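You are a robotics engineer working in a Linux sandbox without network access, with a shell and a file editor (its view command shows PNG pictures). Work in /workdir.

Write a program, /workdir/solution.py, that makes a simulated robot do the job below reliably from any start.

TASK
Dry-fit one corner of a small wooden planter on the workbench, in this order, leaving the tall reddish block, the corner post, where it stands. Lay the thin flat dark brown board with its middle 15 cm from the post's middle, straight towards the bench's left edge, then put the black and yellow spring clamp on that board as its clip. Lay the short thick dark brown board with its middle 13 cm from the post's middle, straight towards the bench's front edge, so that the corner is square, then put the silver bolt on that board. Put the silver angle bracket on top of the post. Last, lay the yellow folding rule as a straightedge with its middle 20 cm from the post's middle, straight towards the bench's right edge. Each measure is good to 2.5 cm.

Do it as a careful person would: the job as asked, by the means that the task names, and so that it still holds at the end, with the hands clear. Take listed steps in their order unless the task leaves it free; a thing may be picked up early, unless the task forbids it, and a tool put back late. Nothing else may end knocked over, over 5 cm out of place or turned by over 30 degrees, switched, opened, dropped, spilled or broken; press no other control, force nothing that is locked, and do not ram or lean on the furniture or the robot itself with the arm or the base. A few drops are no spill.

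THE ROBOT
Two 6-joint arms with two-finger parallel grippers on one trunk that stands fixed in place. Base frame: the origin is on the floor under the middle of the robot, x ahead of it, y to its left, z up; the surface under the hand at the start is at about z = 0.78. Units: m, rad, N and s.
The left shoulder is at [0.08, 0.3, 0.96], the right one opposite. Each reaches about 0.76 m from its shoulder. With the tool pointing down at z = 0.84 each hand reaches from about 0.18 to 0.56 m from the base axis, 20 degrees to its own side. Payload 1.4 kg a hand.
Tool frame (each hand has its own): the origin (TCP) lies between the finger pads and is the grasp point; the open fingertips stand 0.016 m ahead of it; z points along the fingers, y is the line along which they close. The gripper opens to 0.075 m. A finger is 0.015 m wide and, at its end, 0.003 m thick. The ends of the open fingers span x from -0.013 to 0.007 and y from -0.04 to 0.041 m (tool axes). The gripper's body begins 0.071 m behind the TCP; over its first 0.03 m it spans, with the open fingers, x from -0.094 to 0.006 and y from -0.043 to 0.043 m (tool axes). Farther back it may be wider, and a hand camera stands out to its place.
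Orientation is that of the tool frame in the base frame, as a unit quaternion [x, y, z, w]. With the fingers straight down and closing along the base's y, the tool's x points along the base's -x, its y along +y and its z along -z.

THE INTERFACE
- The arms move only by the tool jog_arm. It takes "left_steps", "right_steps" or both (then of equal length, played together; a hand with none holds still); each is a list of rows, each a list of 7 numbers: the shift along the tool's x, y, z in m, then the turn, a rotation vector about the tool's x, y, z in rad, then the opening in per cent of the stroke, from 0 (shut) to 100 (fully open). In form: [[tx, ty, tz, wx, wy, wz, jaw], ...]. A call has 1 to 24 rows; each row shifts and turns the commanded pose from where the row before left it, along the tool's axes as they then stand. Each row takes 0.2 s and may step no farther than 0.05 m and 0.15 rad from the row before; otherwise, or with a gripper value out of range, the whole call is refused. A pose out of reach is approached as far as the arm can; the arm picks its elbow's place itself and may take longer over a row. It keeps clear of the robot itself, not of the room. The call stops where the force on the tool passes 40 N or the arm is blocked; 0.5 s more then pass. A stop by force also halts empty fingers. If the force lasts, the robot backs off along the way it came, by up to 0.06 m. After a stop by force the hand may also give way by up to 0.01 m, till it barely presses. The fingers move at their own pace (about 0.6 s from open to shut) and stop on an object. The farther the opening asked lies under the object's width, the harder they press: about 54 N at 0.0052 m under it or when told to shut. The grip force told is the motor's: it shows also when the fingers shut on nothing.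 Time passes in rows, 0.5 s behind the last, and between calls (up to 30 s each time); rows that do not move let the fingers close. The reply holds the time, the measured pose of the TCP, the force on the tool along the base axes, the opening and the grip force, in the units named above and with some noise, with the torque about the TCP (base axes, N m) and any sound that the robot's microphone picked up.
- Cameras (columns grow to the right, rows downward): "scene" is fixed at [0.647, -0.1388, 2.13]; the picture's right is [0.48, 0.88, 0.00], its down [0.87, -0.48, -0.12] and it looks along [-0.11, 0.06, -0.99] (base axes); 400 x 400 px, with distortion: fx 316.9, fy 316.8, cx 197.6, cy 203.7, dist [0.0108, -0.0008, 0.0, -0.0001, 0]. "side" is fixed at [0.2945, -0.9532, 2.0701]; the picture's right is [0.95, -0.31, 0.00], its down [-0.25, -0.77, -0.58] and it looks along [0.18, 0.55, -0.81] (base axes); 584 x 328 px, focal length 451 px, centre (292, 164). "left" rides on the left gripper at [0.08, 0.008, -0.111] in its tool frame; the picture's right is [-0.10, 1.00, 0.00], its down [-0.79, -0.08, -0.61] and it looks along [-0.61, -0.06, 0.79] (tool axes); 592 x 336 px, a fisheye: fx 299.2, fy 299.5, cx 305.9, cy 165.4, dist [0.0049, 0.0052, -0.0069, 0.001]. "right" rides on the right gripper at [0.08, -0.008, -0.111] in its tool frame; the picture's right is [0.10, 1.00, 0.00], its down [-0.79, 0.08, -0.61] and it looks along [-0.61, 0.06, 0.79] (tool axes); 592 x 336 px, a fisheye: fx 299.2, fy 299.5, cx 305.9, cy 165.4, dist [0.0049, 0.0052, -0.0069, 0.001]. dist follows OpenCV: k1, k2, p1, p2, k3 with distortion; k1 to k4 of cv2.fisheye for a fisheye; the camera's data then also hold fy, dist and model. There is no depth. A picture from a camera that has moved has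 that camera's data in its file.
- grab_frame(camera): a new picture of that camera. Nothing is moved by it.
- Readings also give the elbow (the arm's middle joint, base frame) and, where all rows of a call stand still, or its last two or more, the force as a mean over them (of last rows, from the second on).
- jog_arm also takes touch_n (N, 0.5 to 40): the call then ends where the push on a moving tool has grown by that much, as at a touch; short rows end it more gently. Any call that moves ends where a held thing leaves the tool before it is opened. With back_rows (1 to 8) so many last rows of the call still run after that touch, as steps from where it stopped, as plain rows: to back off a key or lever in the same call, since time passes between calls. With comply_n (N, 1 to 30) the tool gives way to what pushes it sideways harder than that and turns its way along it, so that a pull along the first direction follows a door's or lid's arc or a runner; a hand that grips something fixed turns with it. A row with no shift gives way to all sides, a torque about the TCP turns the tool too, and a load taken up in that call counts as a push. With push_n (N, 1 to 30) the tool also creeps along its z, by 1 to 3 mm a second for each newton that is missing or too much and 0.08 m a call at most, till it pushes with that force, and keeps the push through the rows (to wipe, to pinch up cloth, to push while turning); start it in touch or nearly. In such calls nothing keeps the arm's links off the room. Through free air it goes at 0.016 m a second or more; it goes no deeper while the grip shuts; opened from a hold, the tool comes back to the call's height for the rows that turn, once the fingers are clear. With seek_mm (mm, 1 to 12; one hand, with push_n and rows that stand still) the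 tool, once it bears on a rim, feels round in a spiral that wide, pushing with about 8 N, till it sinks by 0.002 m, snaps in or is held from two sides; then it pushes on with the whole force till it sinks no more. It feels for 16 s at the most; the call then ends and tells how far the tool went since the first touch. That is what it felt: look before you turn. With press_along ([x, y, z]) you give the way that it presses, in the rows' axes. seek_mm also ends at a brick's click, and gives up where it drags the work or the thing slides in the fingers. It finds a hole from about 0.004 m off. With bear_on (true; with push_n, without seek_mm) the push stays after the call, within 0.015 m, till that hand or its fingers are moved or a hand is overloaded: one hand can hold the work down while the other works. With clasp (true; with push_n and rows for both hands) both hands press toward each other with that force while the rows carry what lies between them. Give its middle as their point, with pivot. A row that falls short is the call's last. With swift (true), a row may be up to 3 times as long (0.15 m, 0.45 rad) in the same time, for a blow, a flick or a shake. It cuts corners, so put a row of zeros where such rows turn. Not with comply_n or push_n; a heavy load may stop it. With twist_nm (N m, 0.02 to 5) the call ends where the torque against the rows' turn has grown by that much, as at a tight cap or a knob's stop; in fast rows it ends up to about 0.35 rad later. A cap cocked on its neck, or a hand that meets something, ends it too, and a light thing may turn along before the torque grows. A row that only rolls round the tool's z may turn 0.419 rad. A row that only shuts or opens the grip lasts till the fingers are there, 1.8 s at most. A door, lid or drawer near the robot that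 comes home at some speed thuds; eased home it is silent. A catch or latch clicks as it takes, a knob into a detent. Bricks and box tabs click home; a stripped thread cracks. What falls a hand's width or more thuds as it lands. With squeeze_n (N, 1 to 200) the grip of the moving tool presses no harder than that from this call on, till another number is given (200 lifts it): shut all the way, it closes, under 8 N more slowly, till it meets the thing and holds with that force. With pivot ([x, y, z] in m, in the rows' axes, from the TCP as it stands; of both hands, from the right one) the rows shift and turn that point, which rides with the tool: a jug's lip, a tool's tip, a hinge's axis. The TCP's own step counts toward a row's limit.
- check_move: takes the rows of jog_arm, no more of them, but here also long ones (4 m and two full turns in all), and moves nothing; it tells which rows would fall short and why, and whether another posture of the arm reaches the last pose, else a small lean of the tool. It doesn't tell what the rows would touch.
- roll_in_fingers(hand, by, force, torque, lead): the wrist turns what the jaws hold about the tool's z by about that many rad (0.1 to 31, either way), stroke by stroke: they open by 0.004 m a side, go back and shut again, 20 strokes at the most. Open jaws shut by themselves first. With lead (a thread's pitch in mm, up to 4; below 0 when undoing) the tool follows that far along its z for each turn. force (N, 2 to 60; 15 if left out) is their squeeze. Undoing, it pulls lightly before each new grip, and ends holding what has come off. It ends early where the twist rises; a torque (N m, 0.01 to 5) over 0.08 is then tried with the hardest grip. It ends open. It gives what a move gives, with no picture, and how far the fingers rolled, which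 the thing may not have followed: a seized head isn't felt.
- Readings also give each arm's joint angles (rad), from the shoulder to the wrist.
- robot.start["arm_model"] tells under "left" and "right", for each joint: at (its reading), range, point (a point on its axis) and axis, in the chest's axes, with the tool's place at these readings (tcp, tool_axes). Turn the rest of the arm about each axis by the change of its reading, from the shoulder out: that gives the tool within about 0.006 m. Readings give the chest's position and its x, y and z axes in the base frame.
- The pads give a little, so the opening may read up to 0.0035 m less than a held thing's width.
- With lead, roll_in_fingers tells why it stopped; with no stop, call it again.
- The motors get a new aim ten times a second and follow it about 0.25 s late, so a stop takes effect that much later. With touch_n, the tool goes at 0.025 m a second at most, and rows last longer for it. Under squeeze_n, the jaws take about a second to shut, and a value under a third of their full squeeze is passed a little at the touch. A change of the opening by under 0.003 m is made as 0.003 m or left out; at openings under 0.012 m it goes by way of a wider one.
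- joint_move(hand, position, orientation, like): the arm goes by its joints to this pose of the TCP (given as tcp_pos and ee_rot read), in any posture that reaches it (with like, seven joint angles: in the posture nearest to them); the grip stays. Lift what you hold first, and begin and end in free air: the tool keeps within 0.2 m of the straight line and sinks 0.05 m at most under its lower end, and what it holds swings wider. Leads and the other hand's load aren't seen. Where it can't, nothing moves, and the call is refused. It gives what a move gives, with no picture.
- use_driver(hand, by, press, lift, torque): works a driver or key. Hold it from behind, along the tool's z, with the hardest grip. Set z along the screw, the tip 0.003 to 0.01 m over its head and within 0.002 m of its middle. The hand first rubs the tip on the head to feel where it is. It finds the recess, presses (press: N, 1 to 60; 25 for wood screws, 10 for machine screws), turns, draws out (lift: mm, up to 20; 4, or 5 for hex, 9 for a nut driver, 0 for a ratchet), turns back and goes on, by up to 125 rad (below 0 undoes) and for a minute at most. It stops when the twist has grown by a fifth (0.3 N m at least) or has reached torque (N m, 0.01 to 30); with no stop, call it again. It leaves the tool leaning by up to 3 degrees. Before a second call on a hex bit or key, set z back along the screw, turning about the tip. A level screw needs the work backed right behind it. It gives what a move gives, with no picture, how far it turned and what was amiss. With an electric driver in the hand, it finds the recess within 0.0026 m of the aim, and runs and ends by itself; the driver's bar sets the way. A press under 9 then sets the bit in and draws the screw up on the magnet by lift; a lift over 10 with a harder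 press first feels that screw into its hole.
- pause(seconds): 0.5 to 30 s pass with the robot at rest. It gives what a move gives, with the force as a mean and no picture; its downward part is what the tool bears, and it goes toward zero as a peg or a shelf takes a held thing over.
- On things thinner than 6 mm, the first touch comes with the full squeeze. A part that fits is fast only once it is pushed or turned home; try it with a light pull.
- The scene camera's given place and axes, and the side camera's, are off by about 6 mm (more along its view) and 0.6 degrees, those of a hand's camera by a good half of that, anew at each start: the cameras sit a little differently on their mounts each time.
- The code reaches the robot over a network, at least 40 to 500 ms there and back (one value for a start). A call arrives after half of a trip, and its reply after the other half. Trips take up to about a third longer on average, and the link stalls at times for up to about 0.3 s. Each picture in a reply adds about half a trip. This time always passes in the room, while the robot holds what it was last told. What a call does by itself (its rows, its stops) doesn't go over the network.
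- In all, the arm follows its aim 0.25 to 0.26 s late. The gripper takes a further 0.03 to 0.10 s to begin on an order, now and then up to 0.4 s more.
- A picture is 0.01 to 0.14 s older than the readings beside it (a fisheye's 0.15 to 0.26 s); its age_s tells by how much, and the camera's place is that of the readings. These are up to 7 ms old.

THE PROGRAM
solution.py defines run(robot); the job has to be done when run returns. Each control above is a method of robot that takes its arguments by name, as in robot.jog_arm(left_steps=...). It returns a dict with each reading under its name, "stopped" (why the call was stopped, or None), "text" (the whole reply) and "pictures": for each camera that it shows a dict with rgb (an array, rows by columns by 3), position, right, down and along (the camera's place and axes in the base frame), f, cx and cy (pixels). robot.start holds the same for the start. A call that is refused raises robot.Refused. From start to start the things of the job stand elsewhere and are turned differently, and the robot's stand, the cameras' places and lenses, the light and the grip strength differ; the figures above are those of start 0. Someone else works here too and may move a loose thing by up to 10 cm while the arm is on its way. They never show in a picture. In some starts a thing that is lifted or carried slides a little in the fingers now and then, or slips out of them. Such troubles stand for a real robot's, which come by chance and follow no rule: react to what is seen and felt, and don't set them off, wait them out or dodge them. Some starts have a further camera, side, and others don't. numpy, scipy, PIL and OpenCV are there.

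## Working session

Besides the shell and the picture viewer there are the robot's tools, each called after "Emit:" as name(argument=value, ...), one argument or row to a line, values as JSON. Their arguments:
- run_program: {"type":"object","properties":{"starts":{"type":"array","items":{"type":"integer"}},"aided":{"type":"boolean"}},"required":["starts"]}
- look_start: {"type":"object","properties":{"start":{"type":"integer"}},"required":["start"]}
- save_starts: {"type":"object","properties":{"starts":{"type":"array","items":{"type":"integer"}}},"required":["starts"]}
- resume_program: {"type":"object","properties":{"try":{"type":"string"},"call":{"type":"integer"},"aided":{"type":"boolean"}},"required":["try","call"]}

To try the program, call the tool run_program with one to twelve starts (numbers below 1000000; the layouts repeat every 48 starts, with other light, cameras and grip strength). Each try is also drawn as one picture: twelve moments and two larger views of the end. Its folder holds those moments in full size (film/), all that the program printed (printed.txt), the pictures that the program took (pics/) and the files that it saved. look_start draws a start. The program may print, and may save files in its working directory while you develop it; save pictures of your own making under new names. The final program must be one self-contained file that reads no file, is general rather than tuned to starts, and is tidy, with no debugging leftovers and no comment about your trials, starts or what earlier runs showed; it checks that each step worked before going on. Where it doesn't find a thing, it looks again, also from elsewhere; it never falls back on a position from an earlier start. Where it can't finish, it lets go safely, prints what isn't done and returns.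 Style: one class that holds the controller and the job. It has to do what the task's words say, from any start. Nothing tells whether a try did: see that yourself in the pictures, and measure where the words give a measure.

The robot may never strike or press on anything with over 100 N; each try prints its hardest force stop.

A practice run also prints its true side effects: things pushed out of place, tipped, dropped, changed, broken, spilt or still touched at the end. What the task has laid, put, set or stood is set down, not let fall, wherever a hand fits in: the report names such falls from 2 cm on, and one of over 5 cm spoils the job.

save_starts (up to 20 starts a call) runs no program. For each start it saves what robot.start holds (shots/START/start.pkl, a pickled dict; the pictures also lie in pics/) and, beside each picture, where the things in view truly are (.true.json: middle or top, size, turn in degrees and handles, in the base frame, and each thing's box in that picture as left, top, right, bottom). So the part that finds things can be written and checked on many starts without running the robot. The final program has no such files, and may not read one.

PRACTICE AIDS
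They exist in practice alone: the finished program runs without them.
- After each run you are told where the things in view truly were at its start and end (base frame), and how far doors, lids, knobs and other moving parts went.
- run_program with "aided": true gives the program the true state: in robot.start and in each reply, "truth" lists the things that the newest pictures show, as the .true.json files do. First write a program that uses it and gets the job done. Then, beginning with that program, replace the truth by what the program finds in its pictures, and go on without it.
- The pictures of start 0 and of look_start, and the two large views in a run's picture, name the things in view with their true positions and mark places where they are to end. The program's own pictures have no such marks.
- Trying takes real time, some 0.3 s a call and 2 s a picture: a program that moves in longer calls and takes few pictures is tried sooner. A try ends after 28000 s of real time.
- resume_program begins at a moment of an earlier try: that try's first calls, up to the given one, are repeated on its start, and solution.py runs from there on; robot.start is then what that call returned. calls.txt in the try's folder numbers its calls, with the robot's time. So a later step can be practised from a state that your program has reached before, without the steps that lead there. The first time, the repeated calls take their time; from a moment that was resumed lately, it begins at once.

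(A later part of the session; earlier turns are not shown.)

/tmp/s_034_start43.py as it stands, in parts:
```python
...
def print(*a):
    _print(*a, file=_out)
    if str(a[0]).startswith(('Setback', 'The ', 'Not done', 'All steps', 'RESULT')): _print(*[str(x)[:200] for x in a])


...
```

```bash
cd /workdir; cat src/4_cam.py
```

```text
    # ------------------------------------------------------------------ cameras

    @staticmethod
    def given_pose(picture):
        left, _, right = np.linalg.svd(np.c_[picture["right"], picture["down"], picture["along"]])
        return frame(picture["position"], left @ right)

    @staticmethod
    def make_view(picture, pose):
        """A picture with its camera's pose and lens, and a mask of the pixels that can be used."""
        return Record(pose=pose, rgb=picture["rgb"].astype(np.float32), fisheye=picture.get("model") == "fisheye",
                      focal=np.float32([picture["f"], picture.get("fy", picture["f"])]),
                      centre=np.float32([picture["cx"], picture["cy"]]),
                      bend=np.float32(picture.get("dist", np.zeros(4))),
                      seen=np.pad(np.ones(np.subtract(picture["rgb"].shape[:2], 4), np.float32), 2))

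    @staticmethod
    def project(view, points):
        """The pixels at which a view shows some points."""
        pose, k = view.pose.astype(np.float32), view.bend
        local = (np.asarray(points, np.float32) - pose[:3, 3]) @ pose[:3, :3]
        radius = np.hypot(local[..., 0], local[..., 1]) + np.float32(1e-9)
        if view.fisheye:
            angle = np.arctan2(radius, local[..., 2])
            square = np.minimum(angle * angle, 2)
            scale = angle * (1 + square * (k[0] + square * (k[1] + square * (k[2] + square * k[3])))) / radius
        else:
            square = np.minimum((radius / local[..., 2]) ** 2, 2)
            scale = (1 + square * (k[0] + square * k[1])) / local[..., 2]
        return local[..., :2] * scale[..., None] * view.focal + view.centre

    def blot(self, mask, view, points, margin, whole=True):
        """Clear the picture of a convex body from a mask, or only a band along its outline."""
        middles = (points[:, None] + points[None]).reshape(-1, 3) / 2 if view.fisheye else points
        ahead = middles[unit(middles - view.pose[:3, 3]) @ view.pose[:3, 2] > 0.05]
        if len(ahead) > 2:
            outline = cv2.convexHull(np.int32(np.round(self.project(view, ahead))))
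            cv2.polylines(mask, [outline], True, 0, 2 * margin + 1)
            if whole:
                cv2.fillConvexPoly(mask, outline, 0)

    @staticmethod
    def finger_corners(sign, opening):
        """The corners of one finger's sections in the tool frame."""
        return np.array([block((rear, FINGER_FRONT), sign * (opening / 2 + np.array([0, thick])), (z,))
                         for z, rear, thick in FINGER])

    def hide_hand(self, view, arm):
        """Mask a hand, and the lens's dark rim, in the view of its own camera."""
        tool, opening = view.pose @ inverse(self.camera_seat(arm)), self.grip_width(arm)
        for sign in (-1, 1):
            sections = self.finger_corners(sign, opening)
            for near, far in zip(sections, sections[1:]):
                self.blot(view.seen, view, carry(tool, np.vstack([near, far])), 3)
        reach = opening / 2 + 0.024
        self.blot(view.seen, view, carry(tool, block((-0.09, 0.007), (-reach, 0, reach), (-0.063, -0.1))), 3)
        rows, columns = np.indices(view.seen.shape)
        view.seen[np.hypot(columns - view.centre[0], rows - view.centre[1]) > 1.02 * view.focal[0]] = 0

    def hide_arm(self, view, arm):
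        """Mask an arm in the overhead view."""
        centres, radii = self.arm_spheres(arm, self.posture(arm), STROKE)
        sizes = (radii + 0.015) * view.focal[0] / np.linalg.norm(centres - view.pose[:3, 3], axis=1)
        for pixel, size in zip(self.project(view, centres), sizes):
            cv2.circle(view.seen, (int(pixel[0]), int(pixel[1])), int(size) + 1, 0, -1)

    def camera_seat(self, arm, calibration=None):
        calibration = self.calibration if calibration is None else calibration
        return displaced(arm.camera, calibration[SEAT[arm.side]])

    def find_seat(self, arm, picture):
        """Find how the camera sits on the hand from the outline of the open fingers."""
        view = self.make_view(picture, self.camera_seat(arm))
        z = np.linspace(0.015, -0.05, 40)
        rear, thick = (np.interp(-z, -FINGER[:, 0], FINGER[:, column]) for column in (1, 2))
        half, lines = self.grip_width(arm) / 2, []
        for sign in (-1, 1):
            outer = np.c_[0 * z + FINGER_FRONT, sign * (half + thick), z]
            tip = np.linspace(outer[0], [rear[0], sign * half, z[0]], 8) + [0, 0, 0.001]
            inner = np.c_[rear, 0 * z + sign * half, z][:24]
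            lines += [(outer, [0, sign * 6e-4, 0]), (tip, [0, 0, 9e-4]), (inner, [0, -sign * 6e-4, 0])]
        points = np.vstack([line for line, _ in lines])
        outward = np.vstack([np.tile(way, (len(line), 1)) for line, way in lines])
        warmth = blur(np.log(view.rgb + 8) @ np.float32([1.5, 0, -1]), 1.0)
        best = np.zeros(3)
        for step, count in ((0.0012, 9), (0.0004, 4)):
            shifts = best + block(*[np.arange(-count, count + 1) * step] * 3)
            outside, inside = (sample(warmth, self.project(view, points + way * outward - shifts[:, None]))
                               for way in (2, -2))
            score = np.tanh((outside - inside) / 0.3).mean(1)
            best = shifts[score.argmax()]
        if score.max() > 0.4:
            slope = np.eye(len(SPREAD))[SEAT[arm.side]][:3]
            gain = self.doubt @ slope.T @ np.linalg.inv(slope @ self.doubt @ slope.T + np.eye(3) * 0.0009 ** 2)
            self.calibration += gain @ best
            self.doubt -= gain @ slope @ self.doubt

    # ------------------------------------------------------------------ calibration

    @staticmethod
    def as_mapped(pose, error):
        """A camera's pose in a map that is shifted, turned and scaled by this error."""
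        middle, rotation = np.array([0.55, 0.0, BENCH_Z]), turn([0, 0, 1], error[2])
        position = middle + (1 + error[3]) * rotation @ (pose[:3, 3] - middle) + [error[0], error[1], 0]
        return frame(position, rotation @ pose[:3, :3])

    def camera_pose(self, arm, calibration):
        """Where in the map a hand's camera is under some calibration."""
        tool = self.chain(arm, self.read_joints(arm) + self.joint_error(arm, calibration))[0]
        return self.as_mapped(tool @ self.camera_seat(arm, calibration), calibration[:4])

    def camera_slope(self, arm):
        """How a hand camera's pose changes with the calibration."""
        pose = self.camera_pose(arm, self.calibration)
        return np.array([change_between(pose, self.camera_pose(arm, self.calibration + 1e-5 * step))
                         for step in np.eye(len(SPREAD))]).T / 1e-5

    def bench_texture(self, view, window):
        """The bare bench as a view shows it, on a window of the map's cells, and where it shows."""
        bare, cells = view.seen.copy(), self.cells[window]
        for thing in self.bodies():
            for box in thing.shape.boxes:
                self.blot(bare, view, carry(thing.pose, block(*(box + [[-0.006], [0.006]]).T)), 2)
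        pixels = self.project(view, cells)
        grey = np.log(view.rgb @ np.float32([0.3, 0.5, 0.2]) + 8)
        shown = (sample(bare, pixels) > 0.99) & self.on_bench(cells, 0.008)
        if view.fisheye:
            grey, rays = blur(grey, 0.9), cells - view.pose[:3, 3]
            shown &= (rays ** 2).sum(-1) < 0.005 * view.focal[0] * -rays[..., 2]
        return cv2.remap(grey, pixels, None, cv2.INTER_CUBIC), shown.astype(np.float32)

    @staticmethod
    def grain(grey, shown, scale):
        """The texture at one scale, freed of the light, with marks across the grain stressed."""
        def mean(image, *sigma):
            return blur(image * shown, *sigma) / (blur(shown, *sigma) + 1e-4)

        detail = mean(grey, scale) - mean(grey, 4 * scale)
        detail -= 0.6 * mean(detail, 0.3, 8 * scale)
        detail /= np.sqrt(mean(detail * detail, 8 * scale) + 0.003 ** 2)
        return 2.5 * np.tanh(detail / 2.5) * shown

    @staticmethod
    def bench_slope(pose, points):
        """How the bench points seen by a camera move with a change of its pose."""
        rays = points - pose[:3, 3]
        slope = np.concatenate([np.tile(np.eye(3), (len(rays), 1, 1)),
                                np.cross(np.eye(3), rays[:, None]).transpose(0, 2, 1)], 2)
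        return slope[:, :2] - rays[:, :2, None] / rays[:, 2, None, None] * slope[:, 2:]

    def search_pose(self, view, window, doubt):
        """The likely change of a camera's pose that lays its picture best over the map."""
        seen = self.grain(*self.bench_texture(view, window), 1.6)[::2, ::2]
        known = cv2.copyMakeBorder(self.grain(self.map.grey[window], self.map.shown[window], 1.6)[::2, ::2],
                                   8, 8, 8, 8, cv2.BORDER_CONSTANT)
        corner, cell = self.cells[window][0, 0], 2 * MAP_CELL

        def rays_to_cells(pose):
            x, y, height = pose[:3, 3] - corner
            return np.array([[0, -height, y], [-height, 0, x], [0, 0, cell]]) @ pose[:3, :3]

        best, best_change = -np.inf, np.zeros(6)
        for change in self.random.multivariate_normal(np.zeros(6), doubt, 400):
            warp = rays_to_cells(displaced(view.pose, change)) @ np.linalg.inv(rays_to_cells(view.pose))
            laid = cv2.warpPerspective(seen, warp, seen.shape[::-1])
            _, score, _, (column, row) = cv2.minMaxLoc(cv2.matchTemplate(known, laid, cv2.TM_CCORR))
            score /= np.sqrt((laid * laid).sum() + 1)
            if score > best:
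                best, best_change = score, change + np.r_[cell * (row - 8), cell * (column - 8), 0, 0, 0, 0]
        return best_change

    def align(self, view, window, doubt, change):
        """Refine a change of a camera's pose. Returns it, its weight and the pictures' likeness."""
        start, prior, weight, likeness = view.pose, np.linalg.inv(doubt), np.zeros((6, 6)), 0.0
        for scale in (3.0, 3.0, 2.4, 2.0, 2.0, 1.5, 1.5, 1.5):
            moved = Record(**{**vars(view), "pose": displaced(start, change)})
            grey, shown = self.bench_texture(moved, window)
            shown *= self.map.shown[window]
            inner = cv2.erode(shown, np.ones((5, 5))) > 0
            if inner.sum() < 1200:
                return change, weight, 0.0
            layers = self.grain(grey, shown, scale), self.grain(self.map.grey[window], shown, scale)
            slope = self.bench_slope(moved.pose, self.cells[window][inner])
            seen, known = (np.einsum("in,nij->nj", np.array(np.gradient(layer, MAP_CELL))[:, inner], slope)
                           for layer in layers)
            misfit, both = (layers[0] - layers[1])[inner], (seen + known) / 2
            trust = 1 / (misfit.var() * 8 * np.pi * scale ** 2)
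            values, vectors = np.linalg.eigh(seen.T @ known + known.T @ seen)
            weight = trust * (0.4 * vectors * np.maximum(values, 0) @ vectors.T + 0.2 * both.T @ both)
            change = change + np.linalg.solve(weight + prior, trust * both.T @ misfit - prior @ change)
            likeness = np.corrcoef(layers[0][inner], layers[1][inner])[0, 1]
        return change, weight, likeness

    def register(self, arm, view):
        """Lay a hand's picture over the map, and let the calibration learn from it."""
        slope = self.camera_slope(arm)
        doubt = slope @ self.doubt @ slope.T + np.eye(6) * 1e-7
        rows, columns = np.nonzero(self.bench_texture(view, np.s_[::4, ::4])[1])
        if len(rows) < 100:
            return False
        window = np.s_[max(4 * rows.min() - 16, 0):4 * rows.max() + 16,
                       max(4 * columns.min() - 16, 0):4 * columns.max() + 16]
        tries = [self.align(view, window, doubt, np.zeros(6))]
        for spread, enough in ((doubt, 0.72), (4 * doubt, 0.55)):
            if max(likeness for _, _, likeness in tries) < enough:
                tries.append(self.align(view, window, spread, self.search_pose(view, window, spread)))
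        change, weight, likeness = max(tries, key=lambda found: found[2])
        strangeness = change @ np.linalg.solve(doubt, change)
        if likeness < (0.45 if strangeness < 10 else 0.55):
            return False
        if strangeness > 25:
            self.doubt *= strangeness / 12
            doubt = slope @ self.doubt @ slope.T + np.eye(6) * 1e-7
        view.pose, gain = displaced(view.pose, change), self.doubt @ slope.T @ np.linalg.inv(doubt)
        for _ in range(3):
            self.calibration += gain @ change_between(self.camera_pose(arm, self.calibration), view.pose)
        self.doubt -= gain @ (doubt - np.linalg.inv(np.linalg.inv(doubt) + weight / 1.5)) @ gain.T
        return True

    def reconcile(self, arm, view, thing, found):
        """A hand sees a thing off its known place: put part of that down to the thing, part to the calibration."""
        middle = carry(found.pose, [(0, 0, thing.shape.size[2] / 4)])
        slope, known = self.bench_slope(view.pose, middle)[0] @ self.camera_slope(arm), 0.004 ** 2
        unseen = found.pose[:2, :2] * (0.001 + 0.15 * thing.shape.size[:2] * (1 - found.sight))
        pull = np.linalg.solve(known * np.eye(2) + slope @ self.doubt @ slope.T + unseen @ unseen.T,
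                               (found.pose - thing.pose)[:2, 3])
        self.calibration -= self.doubt @ slope.T @ pull
        thing.pose = flat_pose(*(thing.pose[:2, 3] + known * pull), thing.pose[2, 3], yaw_of(found.pose))

    def look(self, arm):
        """A picture of a hand's camera, with the camera's true pose."""
        self.reply = self.robot.pause(seconds=0.5)
        picture = self.robot.grab_frame(camera=arm.side)["pictures"][arm.side]
        view = self.make_view(picture, self.camera_pose(arm, self.calibration))
        self.hide_hand(view, arm)
        if arm.held:
            arm.held.pose = self.tool_pose(arm) @ arm.grip.load
        view.registered = self.register(arm, view)
        self.add_colours(view)
        return view
```

```bash
cd /workdir; cat src/5_find.py; python -m pyflakes solution.py 2>&1 | head
```

```text
    # ------------------------------------------------------------------ finding things

    def add_colours(self, view):
        """Give a view its planes of colour classes and tones, judged against the bench's wood.
        Wood pales in bright light, so silver is judged against wood of the same brightness."""
        rgb = blur(view.rgb, 0.8 if view.fisheye else 0.45)
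        tones, spots = np.log(rgb + 8), self.cells[::8, ::8].reshape(-1, 3)
        pixels = self.project(view, spots[self.on_bench(spots, 0.02)])
        shown = sample(view.seen, pixels) > 0.9
        wood = np.median(sample(tones, pixels)[shown] if shown.sum() > 50 else tones[view.seen > 0], 0)
        red, green, blue = np.moveaxis(tones - wood, -1, 0)
        warm, cold = red - green, blue - (red + green) / 2
        levels, greys = sample(np.dstack([green, cold - warm]), pixels)[shown].T
        alike = {level: greys[(np.abs(levels - level) < 0.1) & (greys > -0.15)] for level in np.arange(0.15, 1.5, 0.1)}
        paling = [(0, 0)] + [(level, max(np.median(values), 0)) for level, values in alike.items() if len(values) > 25]
        grey = cold - warm - np.interp(green, *np.transpose(paling))
        view.planes = np.dstack([
            ramp(warm - 0.1 * green, 0.16, 0.28) * ramp(green, -0.2, -0.6) * ramp(cold + 0.1 * green, -0.55, -0.4),
            ramp(warm, 0.08, 0.22) * ramp(cold, -0.05, -0.2),
            ramp(-cold - 1.5 * np.maximum(warm, 0), 0.12, 0.4),
            ramp(green, -0.3, -0.8) * ramp(cold - warm, -0.05, 0.2),
            np.clip(grey / 0.35, -0.2, 2) * ramp(green, -1.6, -1.0)]).astype(np.float32)
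        view.tones, view.reach = tones, None

    @staticmethod
    def layers(view, reach):
        """A view's colour classes, the run of its edges and its wealth of detail, for a given reach in pixels."""
        if reach != view.reach:
            down, right = np.gradient(blur(view.tones, reach / 4) * max(reach / 2, 1), axis=(0, 1))
            xx, yy, xy = (blur((a * b).mean(2), reach / 2.5) for a, b in ((right, right), (down, down), (right, down)))
            run = np.dstack([xx - yy, 2 * xy]) / (xx + yy + 0.02 ** 2)[..., None]
            down, right = np.gradient(view.tones[..., 1])
            xx, yy, xy = (blur(a * b, max(reach / 2, 1.6)) for a, b in ((right, right), (down, down), (right, down)))
            details = np.log(xx + yy - np.hypot(xx - yy, 2 * xy) + 0.012 ** 2) / 2
            view.reach, view.layers = reach, (blur(view.planes, reach / 2.2), run, details)
        return view.layers

    def visible_part(self, view, thing, pose):
        """Where in a view no other thing stands before a thing at this pose, or shows its own outline."""
        mask, eye = view.seen.copy(), view.pose[:3, 3]
        for other in self.things.values():
            if other is not thing and other.pose is not None:
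                top, rise = other.pose[2, 3] + other.shape.size[2], other.pose[2, 3] - pose[2, 3]
                nearer = np.linalg.norm((other.pose[:3, 3] - eye)[:2]) < np.linalg.norm((pose[:3, 3] - eye)[:2])
                before = top > pose[2, 3] + 0.005 and (nearer or rise > 0.005)
                for part, _ in other.shape.parts * bool(before or view.fisheye):
                    self.blot(mask, view, carry(other.pose, part), 2 * view.fisheye, before)
        return mask

    def outline_match(self, view, mask, shape, poses, width):
        """For many poses, how well a shape's outline shows in a view, and the share of it in sight."""
        edges, eyes = shape.edges, carry(inverse(poses), [view.pose[:3, 3]])[:, 0]
        facing = [eyes @ normals.T > (edges.points * normals).sum(1) for normals in (edges.first, edges.second)]
        lines = ((eyes - shape.size * [0, 0, 0.5]) @ SIGHT_LINES.T).argmax(1)
        which, spot = np.nonzero((facing[0] != facing[1]) & shape.edges_shown[lines])
        rays = edges.points[spot] - eyes[which]
        across = np.cross(edges.steps[spot], rays)
        lengths = np.linalg.norm(across, axis=1) / (rays * rays).sum(1)
        across = unit(across) * np.sign((across * (edges.first + edges.second)[spot]).sum(1, keepdims=True))
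        pixel = np.linalg.norm(eyes[0]) / view.focal[0]
        reach = max(round(width / pixel), 1.3)
        planes, run, details = self.layers(view, reach)
        rays, across = (np.einsum("nij,nj->ni", poses[which, :3, :3], way) for way in (rays, across))
        inner, outer = (self.project(view, view.pose[:3, 3] + rays + way * pixel * across) for way in (-reach, reach))
        step = (sample(planes, inner) - sample(planes, outer))[np.arange(len(spot)), edges.colours[spot]]
        x, y = unit(outer - inner).T
        along = (sample(run, (inner + outer) / 2) * np.c_[x * x - y * y, 2 * x * y]).sum(1)
        weights = lengths * sample(mask, inner) * sample(mask, outer)
        total, in_sight, matched = (np.bincount(which, value, len(poses)) for value in
                                    (lengths, weights, weights * (0.55 * np.clip(step, -1, 1) + 0.45 * along)))
        match = matched / (in_sight + 0.1 * total)
        if len(shape.marks) and view.fisheye:
            pixels = self.project(view, carry(poses, shape.marks.reshape(-1, 3))).reshape(len(poses), -1, 7, 2)
            detail, shown = sample(details, pixels), sample(mask, pixels).min(-1) * shape.marks_shown[lines]
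            marked = np.tanh(1.3 * (detail[..., 0] - np.sort(detail[..., 1:])[..., -2]))
            match += 0.65 * (marked * np.abs(marked) * shown).sum(1) / (shown.sum(1) + 2.5)
        return match, in_sight / total

    def floor_under(self, thing, points):
        """The height of what a thing rests on at some places."""
        base = self.things.get(STEPS.get(thing.name))
        if base is None or base.pose is None:
            return np.full(points.shape[:-1], BENCH_Z)
        local = (points - base.pose[:3, 3]) @ base.pose[:3, :2]
        return BENCH_Z + base.shape.size[2] * (np.abs(local) < base.shape.size[:2] / 2 + 0.004).all(-1)

    def fit(self, thing, shape, guess, views, span, any_turn=False, firmness=0.0, par=0.15):
        """Move a thing from a guess, by up to `span`, till its outline fits some views best. What is out of
        sight counts as matching at par. With firmness, it takes better proof to turn it away from the guess."""
        skin, radius = carry(guess, shape.skin), np.hypot(*shape.size[:2]) / 2
        views = [view for view in views if sample(view.seen, self.project(view, skin)).any()] or views[:1]
        masks = [self.visible_part(view, thing, guess) for view in views]

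        def rate(places, width):
            match, sight = np.swapaxes([self.outline_match(view, mask, shape, flat_pose(*places.T), width)
                                        for view, mask in zip(views, masks)], 0, 1)
            gain = ((match - par) * sight).sum(0) - firmness * (places[:, 3] - yaw_of(guess)) ** 2
            return gain, (match * sight).sum(0) / (sight.sum(0) + 1e-6), sight.max(0)

        def best_of(groups, width):
            gains = np.array([rate(places, width)[0] for places in groups])
            return groups[np.arange(len(groups)), gains.argmax(1)], gains.max(1)

        step = 0.005 if span > 0.01 else 0.003
        shifts = np.arange(-round(span / step), round(span / step) + 1) * step
        turns = np.arange(0, shape.period, min(1.3 * step / radius, 0.2)) if any_turn else shifts / radius
        best = np.outer(turns, [0, 0, 0, 1]) + [*guess[:3, 3], yaw_of(guess)]
        best, gains = best_of(best[:, None] + block(shifts, shifts, (0,), (0,)), 0.8 * step)
        gains[(gains < np.roll(gains, 1)) | (gains < np.roll(gains, -1))] -= 0.05
        best = best[np.argsort(-gains)[:5 if any_turn else 2]]
        while step > 0.0006:
            step /= 2
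            near = np.arange(-2, 3) * step
            best, gains = best_of(best[:, None] + block(near, near, (0,), near / radius), max(step, 0.002))
            best = best[np.argsort(-gains)[:(len(best) + 1) // 2]]
        gain, score, sight = rate(best[:1], 0.002)
        return Record(shape=shape, pose=flat_pose(*best[0]), score=score[0], sight=sight[0], gain=gain[0])

    def likely_places(self, thing, views, floor, allowed, count):
        """Where the views show a thing's colour, in a patch of its size that no other thing explains."""
        shape = thing.shapes[0]
        spots = self.cells[::2, ::2] + [0, 0, floor - BENCH_Z + shape.skin[:, 2].mean()]
        shown, weight = 0, 0.2
        for view in views:
            free = view.seen.copy()
            for other in self.bodies(thing.name):
                if other.name in self.things and other.pose[2, 3] + other.shape.size[2] > floor + 0.003:
                    self.blot(free, view, carry(other.pose, other.shape.skin), 1)
            pixels = self.project(view, spots)
            shown += sample(view.planes[..., shape.parts[-1][1]].clip(0, 1) * free, pixels)
            weight += sample(view.seen, pixels)
        shown, cell = shown / weight, 2 * MAP_CELL
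        shown -= cv2.morphologyEx(shown, cv2.MORPH_OPEN, np.ones((1, int(1.7 * shape.size[0] / cell) | 1)))
        sigma = np.sqrt(shape.size[0] * shape.size[1]) / 4 / cell
        strength = (blur(shown, sigma) - 0.7 * blur(shown, 2.5 * sigma)) * allowed(spots)
        for _ in range(count):
            peak = np.unravel_index(strength.argmax(), strength.shape)
            if strength[peak] > 0.01:
                strength *= np.linalg.norm(spots - spots[peak], axis=2) > max(0.3 * shape.size[0], 0.03)
                yield flat_pose(*spots[peak][:2], floor, 0)

    def search(self, thing, views):
        """The best fit of a thing anywhere on the bench or on the thing that it belongs on."""
        base, guesses = self.things.get(STEPS.get(thing.name)), [] if thing.pose is None else [thing.pose]
        wanted = (4 if thing.name in SEATS else 7) + 2 * len(thing.misses)
        for some in (views[:count] for count in {1, len(views)}):
            places = list(self.likely_places(thing, some, BENCH_Z, self.in_work_area, wanted))
            if base and base.pose is not None and thing.touched:
                places += self.likely_places(thing, some, base.pose[2, 3] + base.shape.size[2],
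                                             lambda spots: self.floor_under(thing, spots) > BENCH_Z, 1)
            guesses += [place for place in places if all(gap_between(place, guess) > 0.012 for guess in guesses)]
        return self.best_fit(thing, guesses, views)

    def best_fit(self, thing, guesses, views):
        """The best fit of a thing near some places, however it is turned, or None. It has to rest on something,
        and it is less likely where the thing was missed, in clutter, or far from where it was last seen well."""
        fits = [self.fit(thing, shape, guess, views, 0.024, True)
                for guess in guesses for shape in thing.shapes[:None if thing.upset else 1]]
        others = [other for other in self.bodies(thing.name) if other.name in self.things]
        fits = [found for found in fits if found.sight > 0.25 and not self.overlaps(found, others)
                and abs(self.floor_under(thing, found.pose[:3, 3]) - found.pose[2, 3]) < 0.005
                and self.on_bench(found.pose[:3, 3], -0.025 * (thing.name not in SEATS))]
        if not fits:
            return None
        best = max(fits, key=lambda found: found.score + 0.05 * (found.shape is thing.shape)
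                   - 0.15 * self.overlaps(found, self.clutter) - 0.05 * self.times_missed(thing, found.pose)
                   - 0.15 * (thing.checked and gap_between(found.pose, thing.pose) > 0.13))
        par = max(0.65 * best.score, 0.15)
        best = self.fit(thing, best.shape, best.pose, views, 0.0, par=par)
        for _ in range(2):
            refit = self.fit(thing, best.shape, best.pose, views, 0.024, par=par)
            best = max(best, refit, key=lambda found: found.gain)
        return best

    @staticmethod
    def times_missed(thing, pose):
        """How often a thing was looked for at a place in vain."""
        return sum(gap_between(pose, miss) < 0.035 for miss in thing.misses)

    def in_work_area(self, points):
        return self.on_bench(points, -0.005) & (points[..., 0] < self.bench[0][0] + 0.49) & (points[..., 1] < 0.5)

    def find_bench(self, view):
        """The bench top's corners, from the front and the right of the bench's outline in the overhead view.
        Where the camera looks from outside, that outline is the lower edge of the apron."""
        tones = blur(np.log(view.rgb + 8), 0.7)
        middles = block(np.arange(0.54, 0.79, 0.004), np.arange(-0.1, 0.25, 0.004), (BENCH_Z,))
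        score = 0
        for outward in -np.eye(3)[:2]:
            line = (outward[:2] / 2 + np.outer(np.linspace(-0.48, 0.48, 60), outward[1::-1])) * BENCH_SIZE
            edges = middles[:, None] + np.c_[line, np.zeros(60)]
            edges[..., 2] -= APRON * ((view.pose[:3, 3] - edges) @ outward > 0)
            inner, outer = (self.project(view, edges + way * outward) for way in (-0.005, 0.005))
            step = np.tanh((sample(tones, inner) - sample(tones, outer)) @ [1, 0, -1] / 0.2)
            score = score + (step * sample(view.seen, inner) * sample(view.seen, outer)).mean(1)
        middle = middles[score.argmax(), :2] + 0.012
        self.bench = middle - BENCH_SIZE / 2, middle + BENCH_SIZE / 2

    def overlaps(self, found, others):
        """Whether a fit takes up room that other things hold."""
        core = carry(found.pose, (found.shape.skin + found.shape.boxes.mean((0, 1))) / 2)
        return self.clearance(core[None], others)[0] < 0.001

    def find_clutter(self, view):
        """Boxes round whatever else stands on the bench."""
        marked = view.planes[..., [WALNUT, CHERRY, BLACK]].max(2) * view.seen
        for thing in self.things.values():
            if thing.pose is not None:
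                self.blot(marked, view, carry(thing.pose, thing.shape.skin), 2)
        marked = (sample(marked, self.project(view, self.cells)) > 0.4) & self.on_bench(self.cells, 0.03)
        marked = cv2.morphologyEx(np.uint8(marked), cv2.MORPH_CLOSE, np.ones((7, 7)))
        self.clutter = []
        for outline in cv2.findContours(marked, cv2.RETR_EXTERNAL, cv2.CHAIN_APPROX_SIMPLE)[0]:
            middle, size, angle = cv2.minAreaRect(outline[:, 0, ::-1].astype(np.float32) * MAP_CELL)
            if max(size) > 0.05:
                half = np.divide(size, 2) + 0.004
                self.clutter.append(self.crate(flat_pose(*(middle + MAP_ORIGIN), BENCH_Z, np.radians(angle)),
                                               (*-half, 0), (*half, 0.1 if min(size) > 0.03 else 0.01)))
python3.13: No module named pyflakes
```

```bash
cd /workdir; cmp solution.py solution_v3.py && tail -3 solution.py
```

```text
def run(robot):
    PlanterCorner(robot).run()
```

Emit:
run_program(
  starts=[342,347,304,344,315],
)

```text
start 342: the program ran to its end; ended at 454 s after 216 calls; force stops 0; side effects: none; picture: runs/037_start342/film.png
truly, at the start (base frame, m): walnut offcut middle [0.377, 0.073, 0.79], turned -90.0 degrees; workbench top top [0.71, 0.11, 0.78], turned -90.0 degrees; spring clamp middle [0.512, 0.268, 0.792], turned 126.0 degrees; walnut offcut middle [0.523, -0.159, 0.8], turned 0.0 degrees; bolt middle [0.708, -0.145, 0.789], turned 9.0 degrees; angle bracket middle [0.693, -0.229, 0.81], turned 88.0 degrees; cherry block middle [0.572, -0.035, 0.845], turned -90.0 degrees; folding rule middle [0.582, -0.354, 0.797], turned -90.0 degrees; left bench drawer middle [0.575, 0.372, 0.645], slid to 0.0 (shut 0.0, open 0.36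); right bench drawer middle [0.575, -0.153, 0.645], slid to 0.0 (shut 0.0, open 0.36); wood screw middle [0.743, 0.352, 0.809], turned -48.0 degrees; peg holder middle [0.737, 0.42, 0.826], turned -85.0 degrees; wood screw middle [0.731, 0.488, 0.809], turned -85.0 degrees; pencil middle [0.801, -0.43, 0.784], turned -90.0 degrees
truly, at the end (base frame, m): walnut offcut middle [0.569, 0.119, 0.79], turned -89.0 degrees; workbench top top [0.71, 0.11, 0.78], turned -90.0 degrees; spring clamp middle [0.569, 0.103, 0.812], turned -178.0 degrees; walnut offcut middle [0.439, -0.038, 0.8], turned -179.0 degrees; bolt middle [0.446, -0.039, 0.829], turned -2.0 degrees; angle bracket middle [0.571, -0.033, 0.94], turned 110.0 degrees; cherry block middle [0.572, -0.035, 0.845], turned -90.0 degrees; folding rule middle [0.571, -0.232, 0.797], turned 89.0 degrees
truly, parts that move: left bench drawer slides from 0 (shut) to 360 (open) mm: 0 at the start, 0 to 0 on the way, 0 at the end; right bench drawer slides from 0 (shut) to 360 (open) mm: 0 at the start, 0 to 0 on the way, 0 at the end; clamp screw turns from 0 (shut) to 360 (open) degrees: -0 at the start, -0 to -0 on the way, -0 at the end; clamp pad slides from -18 (shut) to 120 (open) mm: -0 at the start, -0 to -0 on the way, -0 at the end
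All steps are done and measured.

start 347: the program ran to its end; ended at 471 s after 205 calls; force stops 0; side effects: none; picture: runs/037_start347/film.png
truly, at the start (base frame, m): walnut offcut middle [0.35, -0.065, 0.79], turned -90.0 degrees; workbench top top [0.61, 0.06, 0.78], turned -90.0 degrees; spring clamp middle [0.473, 0.004, 0.792], turned 15.0 degrees; walnut offcut middle [0.379, -0.27, 0.8], turned 0.0 degrees; bolt middle [0.457, -0.43, 0.789], turned 179.0 degrees; angle bracket middle [0.495, -0.243, 0.81], turned 55.0 degrees; cherry block middle [0.534, -0.106, 0.845], turned -90.0 degrees; folding rule middle [0.288, -0.378, 0.797], turned -90.0 degrees; wood screw middle [0.594, 0.364, 0.809], turned -85.0 degrees; peg holder middle [0.6, 0.296, 0.826], turned -85.0 degrees; wood screw middle [0.606, 0.228, 0.809], turned -48.0 degrees; wood screw middle [0.629, 0.512, 0.809], turned -47.0 degrees; pencil middle [0.701, -0.48, 0.784], turned -90.0 degrees; clamp holder middle [0.7, 0.501, 0.825], turned -84.0 degrees; wood screw middle [0.717, 0.515, 0.809], turned -84.0 degrees
truly, at the end (base frame, m): walnut offcut middle [0.527, 0.052, 0.79], turned -89.0 degrees; workbench top top [0.61, 0.06, 0.78], turned -90.0 degrees; spring clamp middle [0.528, 0.043, 0.812], turned -178.0 degrees; walnut offcut middle [0.404, -0.106, 0.8], turned 180.0 degrees; bolt middle [0.396, -0.105, 0.829], turned 179.0 degrees; angle bracket middle [0.54, -0.1, 0.94], turned 23.0 degrees; cherry block middle [0.534, -0.106, 0.845], turned -90.0 degrees; folding rule middle [0.54, -0.303, 0.797], turned 91.0 degrees
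truly, parts that move: left bench drawer slides from 0 (shut) to 360 (open) mm: 0 at the start, 0 to 0 on the way, 0 at the end; right bench drawer slides from 0 (shut) to 360 (open) mm: 0 at the start, 0 to 0 on the way, 0 at the end; clamp screw turns from 0 (shut) to 360 (open) degrees: -0 at the start, -0 to -0 on the way, -0 at the end; clamp pad slides from -18 (shut) to 120 (open) mm: -0 at the start, -0 to -0 on the way, -0 at the end
All steps are done and measured.

start 304: the program ran to its end; ended at 489 s after 222 calls; force stops 0; side effects: none; picture: runs/037_start304/film.png
truly, at the start (base frame, m): walnut offcut middle [0.407, 0.099, 0.79], turned -90.0 degrees; workbench top top [0.61, 0.06, 0.78], turned -90.0 degrees; spring clamp middle [0.457, 0.296, 0.792], turned 170.0 degrees; walnut offcut middle [0.381, -0.064, 0.8], turned 0.0 degrees; bolt middle [0.598, -0.32, 0.789], turned -151.0 degrees; angle bracket middle [0.577, -0.087, 0.81], turned 167.0 degrees; cherry block middle [0.66, 0.044, 0.845], turned -90.0 degrees; folding rule middle [0.407, -0.298, 0.797], turned -90.0 degrees; wood screw middle [0.606, 0.354, 0.809], turned -48.0 degrees; peg holder middle [0.6, 0.422, 0.826], turned -85.0 degrees; wood screw middle [0.594, 0.49, 0.809], turned -85.0 degrees; pencil middle [0.701, -0.48, 0.784], turned -90.0 degrees; wood screw middle [0.629, 0.638, 0.809], turned -47.0 degrees
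truly, at the end (base frame, m): walnut offcut middle [0.659, 0.189, 0.79], turned -91.0 degrees; workbench top top [0.61, 0.06, 0.78], turned -90.0 degrees; spring clamp middle [0.659, 0.178, 0.812], turned -178.0 degrees; walnut offcut middle [0.53, 0.043, 0.8], turned 0.0 degrees; bolt middle [0.527, 0.047, 0.829], turned -171.0 degrees; angle bracket middle [0.646, 0.056, 0.94], turned 159.0 degrees; cherry block middle [0.66, 0.044, 0.845], turned -90.0 degrees; folding rule middle [0.658, -0.155, 0.797], turned 90.0 degrees
truly, parts that move: right bench drawer slides from 0 (shut) to 360 (open) mm: 0 at the start, 0 to 0 on the way, 0 at the end; clamp pad slides from -18 (shut) to 120 (open) mm: -0 at the start, -0 to -0 on the way, -0 at the end; clamp screw turns from 0 (shut) to 360 (open) degrees: -0 at the start, -0 to -0 on the way, -0 at the end; light switch turns from -25 (shut) to 25 (open) degrees: 25 at the start, 25 to 25 on the way, 25 at the end
All steps are done and measured.

start 344: the program ran to its end; ended at 515 s after 246 calls; force stops 0; side effects: none; picture: runs/037_start344/film.png
truly, at the start (base frame, m): walnut offcut middle [0.43, 0.155, 0.79], turned -90.0 degrees; workbench top top [0.71, 0.11, 0.78], turned -90.0 degrees; spring clamp middle [0.57, 0.013, 0.792], turned -48.0 degrees; walnut offcut middle [0.499, -0.149, 0.8], turned 0.0 degrees; bolt middle [0.59, -0.245, 0.789], turned -48.0 degrees; angle bracket middle [0.743, -0.242, 0.81], turned -43.0 degrees; cherry block middle [0.709, 0.006, 0.845], turned -90.0 degrees; folding rule middle [0.431, -0.373, 0.797], turned -90.0 degrees; left bench drawer middle [0.575, 0.372, 0.645], slid to 0.0 (shut 0.0, open 0.36); wood screw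 middle [0.706, 0.274, 0.809], turned -48.0 degrees; peg holder middle [0.7, 0.342, 0.826], turned -85.0 degrees; wood screw middle [0.694, 0.41, 0.809], turned -85.0 degrees; right bench drawer middle [0.575, -0.153, 0.645], slid to 0.0 (shut 0.0, open 0.36); wood screw middle [0.729, 0.558, 0.809], turned -47.0 degrees; pencil middle [0.801, -0.43, 0.784], turned -90.0 degrees
truly, at the end (base frame, m): walnut offcut middle [0.707, 0.15, 0.79], turned -91.0 degrees; workbench top top [0.71, 0.11, 0.78], turned -90.0 degrees; spring clamp middle [0.708, 0.164, 0.812], turned 5.0 degrees; walnut offcut middle [0.576, 0.006, 0.8], turned -180.0 degrees; bolt middle [0.579, 0.007, 0.829], turned 8.0 degrees; angle bracket middle [0.701, -0.009, 0.94], turned -61.0 degrees; cherry block middle [0.709, 0.006, 0.845], turned -90.0 degrees; folding rule middle [0.693, -0.196, 0.797], turned 90.0 degrees
truly, parts that move: left bench drawer slides from 0 (shut) to 360 (open) mm: 0 at the start, 0 to 0 on the way, 0 at the end; right bench drawer slides from 0 (shut) to 360 (open) mm: 0 at the start, 0 to 0 on the way, 0 at the end; clamp pad slides from -18 (shut) to 120 (open) mm: -0 at the start, -0 to -0 on the way, -0 at the end; clamp screw turns from 0 (shut) to 360 (open) degrees: -0 at the start, -0 to -0 on the way, -0 at the end
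All steps are done and measured.

start 315: the program ran to its end; ended at 405 s after 178 calls; force stops 0; side effects: none; picture: runs/037_start315/film.png
truly, at the start (base frame, m): walnut offcut middle [0.442, 0.035, 0.79], turned -90.0 degrees; workbench top top [0.71, 0.11, 0.78], turned -90.0 degrees; spring clamp middle [0.586, 0.201, 0.792], turned 110.0 degrees; walnut offcut middle [0.544, -0.206, 0.8], turned 0.0 degrees; bolt middle [0.618, -0.376, 0.789], turned -85.0 degrees; angle bracket middle [0.652, -0.115, 0.81], turned 43.0 degrees; cherry block middle [0.541, -0.095, 0.845], turned -90.0 degrees; folding rule middle [0.439, -0.392, 0.797], turned -90.0 degrees; left bench drawer middle [0.575, 0.372, 0.645], slid to 0.0 (shut 0.0, open 0.36); wood screw middle [0.706, 0.303, 0.809], turned -48.0 degrees; peg holder middle [0.7, 0.371, 0.826], turned -85.0 degrees; right bench drawer middle [0.575, -0.153, 0.645], slid to 0.0 (shut 0.0, open 0.36); wood screw middle [0.694, 0.439, 0.809], turned -85.0 degrees; pencil middle [0.801, -0.43, 0.784], turned -90.0 degrees; wood screw middle [0.729, 0.587, 0.809], turned -47.0 degrees
truly, at the end (base frame, m): walnut offcut middle [0.532, 0.053, 0.79], turned -90.0 degrees; workbench top top [0.71, 0.11, 0.78], turned -90.0 degrees; spring clamp middle [0.529, 0.042, 0.812], turned 180.0 degrees; walnut offcut middle [0.412, -0.089, 0.8], turned 0.0 degrees; bolt middle [0.418, -0.091, 0.829], turned 0.0 degrees; angle bracket middle [0.545, -0.102, 0.94], turned -2.0 degrees; cherry block middle [0.541, -0.095, 0.845], turned -90.0 degrees; folding rule middle [0.54, -0.295, 0.797], turned 90.0 degrees
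truly, parts that move: left bench drawer slides from 0 (shut) to 360 (open) mm: 0 at the start, 0 to 0 on the way, 0 at the end; right bench drawer slides from 0 (shut) to 360 (open) mm: 0 at the start, 0 to 0 on the way, 0 at the end; clamp pad slides from -18 (shut) to 120 (open) mm: -0 at the start, -0 to -0 on the way, -0 at the end; clamp screw turns from 0 (shut) to 360 (open) degrees: -0 at the start, -0 to -0 on the way, -0 at the end
All steps are done and measured.
```

```bash
cd /workdir; cmp solution.py solution_v3.py && echo same; python - <<'EOF'
import numpy as np
D={342:((.572,-.035),(.569,.119),(.439,-.038),(.571,-.232)),347:((.534,-.106),(.527,.052),(.404,-.106),(.54,-.303)),304:((.66,.044),(.659,.189),(.53,.043),(.658,-.155)),344:((.709,.006),(.707,.15),(.576,.006),(.693,-.196)),315:((.541,-.095),(.532,.053),(.412,-.089),(.54,-.295))}
for s,v in D.items():
    v=np.array(v); print(s,(np.linalg.norm(v[1:]-v[0]-[(0,.15),(-.13,0),(0,-.2)],axis=1)*1e3).round(0))
EOF
ls runs/037_start344
```

```text
same
342 [5. 4. 3.]
347 [11.  0.  7.]
304 [5. 1. 2.]
344 [ 6.  3. 16.]
315 [9. 6. 1.]
calls.txt
film
film.png
pics
printed.txt
solution.py
```

Emit:
run_program(
  starts=[45,46,47,331,326],
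)

```text
start 45: the program ran to its end; ended at 433 s after 181 calls; force stops 0; side effects: none; picture: runs/038_start45/film.png
truly, at the start (base frame, m): walnut offcut middle [0.393, 0.197, 0.79], turned -90.0 degrees; workbench top top [0.66, 0.06, 0.78], turned -90.0 degrees; spring clamp middle [0.552, 0.134, 0.792], turned -82.0 degrees; walnut offcut middle [0.468, -0.195, 0.8], turned 0.0 degrees; bolt middle [0.57, -0.284, 0.789], turned 114.0 degrees; angle bracket middle [0.72, -0.238, 0.81], turned 163.0 degrees; cherry block middle [0.554, -0.05, 0.845], turned -90.0 degrees; folding rule middle [0.444, -0.415, 0.797], turned -90.0 degrees; left bench drawer middle [0.525, 0.322, 0.645], slid to 0.0 (shut 0.0, open 0.36); right bench drawer middle [0.525, -0.203, 0.645], slid to 0.0 (shut 0.0, open 0.36); wood screw middle [0.699, 0.302, 0.809], turned -48.0 degrees; peg holder middle [0.693, 0.37, 0.826], turned -85.0 degrees; wood screw middle [0.687, 0.438, 0.809], turned -85.0 degrees; pencil middle [0.751, -0.48, 0.784], turned -90.0 degrees; wood screw middle [0.722, 0.586, 0.809], turned -47.0 degrees
truly, at the end (base frame, m): walnut offcut middle [0.552, 0.1, 0.79], turned -89.0 degrees; workbench top top [0.66, 0.06, 0.78], turned -90.0 degrees; spring clamp middle [0.551, 0.108, 0.812], turned 1.0 degrees; walnut offcut middle [0.422, -0.052, 0.8], turned 1.0 degrees; bolt middle [0.422, -0.052, 0.829], turned -179.0 degrees; angle bracket middle [0.554, -0.051, 0.94], turned -150.0 degrees; cherry block middle [0.554, -0.05, 0.845], turned -90.0 degrees; folding rule middle [0.557, -0.249, 0.797], turned 91.0 degrees
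truly, parts that move: left bench drawer slides from 0 (shut) to 360 (open) mm: 0 at the start, 0 to 0 on the way, 0 at the end; right bench drawer slides from 0 (shut) to 360 (open) mm: 0 at the start, 0 to 0 on the way, 0 at the end; clamp screw turns from 0 (shut) to 360 (open) degrees: -0 at the start, -0 to -0 on the way, -0 at the end; clamp pad slides from -18 (shut) to 120 (open) mm: -0 at the start, -0 to -0 on the way, -0 at the end
All steps are done and measured.

start 46: the program ran to its end; ended at 527 s after 240 calls; force stops 0; side effects: none; picture: runs/038_start46/film.png
truly, at the start (base frame, m): walnut offcut middle [0.338, 0.088, 0.79], turned -90.0 degrees; workbench top top [0.61, 0.06, 0.78], turned -90.0 degrees; spring clamp middle [0.492, 0.035, 0.792], turned 22.0 degrees; walnut offcut middle [0.376, -0.227, 0.8], turned 0.0 degrees; bolt middle [0.557, -0.493, 0.789], turned 168.0 degrees; angle bracket middle [0.622, -0.227, 0.81], turned -170.0 degrees; cherry block middle [0.526, -0.154, 0.845], turned -90.0 degrees; folding rule middle [0.412, -0.408, 0.797], turned -90.0 degrees; wood screw middle [0.594, 0.357, 0.809], turned -85.0 degrees; peg holder middle [0.6, 0.289, 0.826], turned -85.0 degrees; wood screw middle [0.606, 0.221, 0.809], turned -48.0 degrees; wood screw middle [0.629, 0.505, 0.809], turned -47.0 degrees; pencil middle [0.701, -0.48, 0.784], turned -90.0 degrees; clamp holder middle [0.7, 0.494, 0.825], turned -84.0 degrees; wood screw middle [0.717, 0.508, 0.809], turned -84.0 degrees; wood screw middle [0.837, 0.352, 0.809], turned -61.0 degrees
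truly, at the end (base frame, m): walnut offcut middle [0.524, 0.002, 0.79], turned -89.0 degrees; workbench top top [0.61, 0.06, 0.78], turned -90.0 degrees; spring clamp middle [0.527, 0.007, 0.813], turned -9.0 degrees; walnut offcut middle [0.394, -0.155, 0.8], turned -180.0 degrees; bolt middle [0.391, -0.154, 0.826], turned -176.0 degrees; angle bracket middle [0.522, -0.156, 0.94], turned -158.0 degrees; cherry block middle [0.526, -0.154, 0.845], turned -90.0 degrees; folding rule middle [0.527, -0.352, 0.797], turned 90.0 degrees
truly, parts that move: right bench drawer slides from 0 (shut) to 360 (open) mm: 0 at the start, 0 to 0 on the way, 0 at the end; left bench drawer slides from 0 (shut) to 360 (open) mm: 0 at the start, 0 to 0 on the way, 0 at the end; clamp screw turns from 0 (shut) to 360 (open) degrees: -0 at the start, -0 to -0 on the way, -0 at the end; clamp pad slides from -18 (shut) to 120 (open) mm: -0 at the start, -0 to -0 on the way, -0 at the end
Setback: stopped in row 5 (left hand): the held thing left the tool; the commanded pose is now the measured one
Setback: stopped in row 4 (right hand): the held thing left the tool; the commanded pose is now the measured one
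All steps are done and measured.

start 47: the program ran to its end; ended at 412 s after 194 calls; force stops 0; side effects: none; picture: runs/038_start47/film.png
truly, at the start (base frame, m): walnut offcut middle [0.308, 0.132, 0.79], turned -90.0 degrees; workbench top top [0.61, 0.16, 0.78], turned -90.0 degrees; spring clamp middle [0.461, 0.32, 0.792], turned -126.0 degrees; walnut offcut middle [0.344, -0.17, 0.8], turned 0.0 degrees; bolt middle [0.485, -0.099, 0.789], turned 174.0 degrees; angle bracket middle [0.583, -0.143, 0.81], turned -57.0 degrees; cherry block middle [0.541, 0.109, 0.845], turned -90.0 degrees; folding rule middle [0.42, -0.352, 0.797], turned -90.0 degrees; peg holder middle [0.6, 0.492, 0.826], turned -85.0 degrees; pencil middle [0.701, -0.38, 0.784], turned -90.0 degrees; wood screw middle [0.594, 0.56, 0.809], turned -85.0 degrees
truly, at the end (base frame, m): walnut offcut middle [0.538, 0.269, 0.79], turned -88.0 degrees; workbench top top [0.61, 0.16, 0.78], turned -90.0 degrees; spring clamp middle [0.537, 0.258, 0.812], turned -178.0 degrees; walnut offcut middle [0.403, 0.106, 0.8], turned -178.0 degrees; bolt middle [0.403, 0.107, 0.829], turned -170.0 degrees; angle bracket middle [0.543, 0.107, 0.94], turned -21.0 degrees; cherry block middle [0.541, 0.109, 0.845], turned -90.0 degrees; folding rule middle [0.545, -0.088, 0.797], turned 91.0 degrees
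truly, parts that move: left bench drawer slides from 0 (shut) to 360 (open) mm: 0 at the start, 0 to 0 on the way, 0 at the end; right bench drawer slides from 0 (shut) to 360 (open) mm: 0 at the start, 0 to 0 on the way, 0 at the end; clamp pad slides from -18 (shut) to 120 (open) mm: -0 at the start, -0 to -0 on the way, -0 at the end; clamp screw turns from 0 (shut) to 360 (open) degrees: -0 at the start, -0 to -0 on the way, -0 at the end
All steps are done and measured.

start 331: the program ran to its end; ended at 369 s after 168 calls; force stops 0; side effects: none; picture: runs/038_start331/film.png
truly, at the start (base frame, m): walnut offcut middle [0.34, 0.067, 0.79], turned -90.0 degrees; workbench top top [0.61, 0.16, 0.78], turned -90.0 degrees; spring clamp middle [0.455, 0.313, 0.792], turned -96.0 degrees; walnut offcut middle [0.44, -0.128, 0.8], turned 0.0 degrees; bolt middle [0.52, -0.334, 0.789], turned 85.0 degrees; angle bracket middle [0.644, -0.184, 0.81], turned 77.0 degrees; cherry block middle [0.591, 0.072, 0.845], turned -90.0 degrees; folding rule middle [0.416, -0.328, 0.797], turned -90.0 degrees; wood screw middle [0.606, 0.356, 0.809], turned -48.0 degrees; peg holder middle [0.6, 0.424, 0.826], turned -85.0 degrees; pencil middle [0.701, -0.38, 0.784], turned -90.0 degrees; wood screw middle [0.629, 0.64, 0.809], turned -47.0 degrees
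truly, at the end (base frame, m): walnut offcut middle [0.585, 0.222, 0.79], turned -90.0 degrees; workbench top top [0.61, 0.16, 0.78], turned -90.0 degrees; spring clamp middle [0.585, 0.208, 0.812], turned -180.0 degrees; walnut offcut middle [0.458, 0.073, 0.8], turned 0.0 degrees; bolt middle [0.451, 0.073, 0.829], turned -171.0 degrees; angle bracket middle [0.589, 0.07, 0.94], turned 120.0 degrees; cherry block middle [0.591, 0.072, 0.845], turned -90.0 degrees; folding rule middle [0.578, -0.132, 0.797], turned 89.0 degrees
truly, parts that move: clamp pad slides from -18 (shut) to 120 (open) mm: -0 at the start, -0 to -0 on the way, -0 at the end; clamp screw turns from 0 (shut) to 360 (open) degrees: -0 at the start, -0 to -0 on the way, -0 at the end
All steps are done and measured.

start 326: the program ran to its end; ended at 670 s after 292 calls; force stops 0; side effects: none; picture: runs/038_start326/film.png
truly, at the start (base frame, m): walnut offcut middle [0.421, 0.263, 0.79], turned -90.0 degrees; workbench top top [0.71, 0.16, 0.78], turned -90.0 degrees; spring clamp middle [0.51, 0.183, 0.792], turned -97.0 degrees; walnut offcut middle [0.451, 0.02, 0.8], turned 0.0 degrees; bolt middle [0.556, -0.09, 0.789], turned 22.0 degrees; angle bracket middle [0.736, -0.046, 0.81], turned 156.0 degrees; cherry block middle [0.741, 0.125, 0.845], turned -90.0 degrees; folding rule middle [0.57, -0.279, 0.797], turned -90.0 degrees; left bench drawer middle [0.575, 0.422, 0.645], slid to 0.0 (shut 0.0, open 0.36); right bench drawer middle [0.575, -0.103, 0.645], slid to 0.0 (shut 0.0, open 0.36); wood screw middle [0.75, 0.402, 0.809], turned -48.0 degrees; peg holder middle [0.744, 0.47, 0.826], turned -85.0 degrees; wood screw middle [0.738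, 0.538, 0.809], turned -85.0 degrees; pencil middle [0.801, -0.38, 0.784], turned -90.0 degrees
truly, at the end (base frame, m): walnut offcut middle [0.739, 0.277, 0.79], turned -91.0 degrees; workbench top top [0.71, 0.16, 0.78], turned -90.0 degrees; spring clamp middle [0.741, 0.267, 0.812], turned -180.0 degrees; walnut offcut middle [0.61, 0.127, 0.8], turned 180.0 degrees; bolt middle [0.613, 0.131, 0.829], turned 17.0 degrees; angle bracket middle [0.73, 0.133, 0.94], turned 69.0 degrees; cherry block middle [0.741, 0.125, 0.845], turned -90.0 degrees; folding rule middle [0.737, -0.072, 0.797], turned 90.0 degrees
truly, parts that move: left bench drawer slides from 0 (shut) to 360 (open) mm: 0 at the start, 0 to 0 on the way, 0 at the end; right bench drawer slides from 0 (shut) to 360 (open) mm: 0 at the start, 0 to 0 on the way, 0 at the end; clamp screw turns from 0 (shut) to 360 (open) degrees: -0 at the start, -0 to -0 on the way, -0 at the end; clamp pad slides from -18 (shut) to 120 (open) mm: -0 at the start, -0 to -0 on the way, -0 at the end
All steps are done and measured.
```

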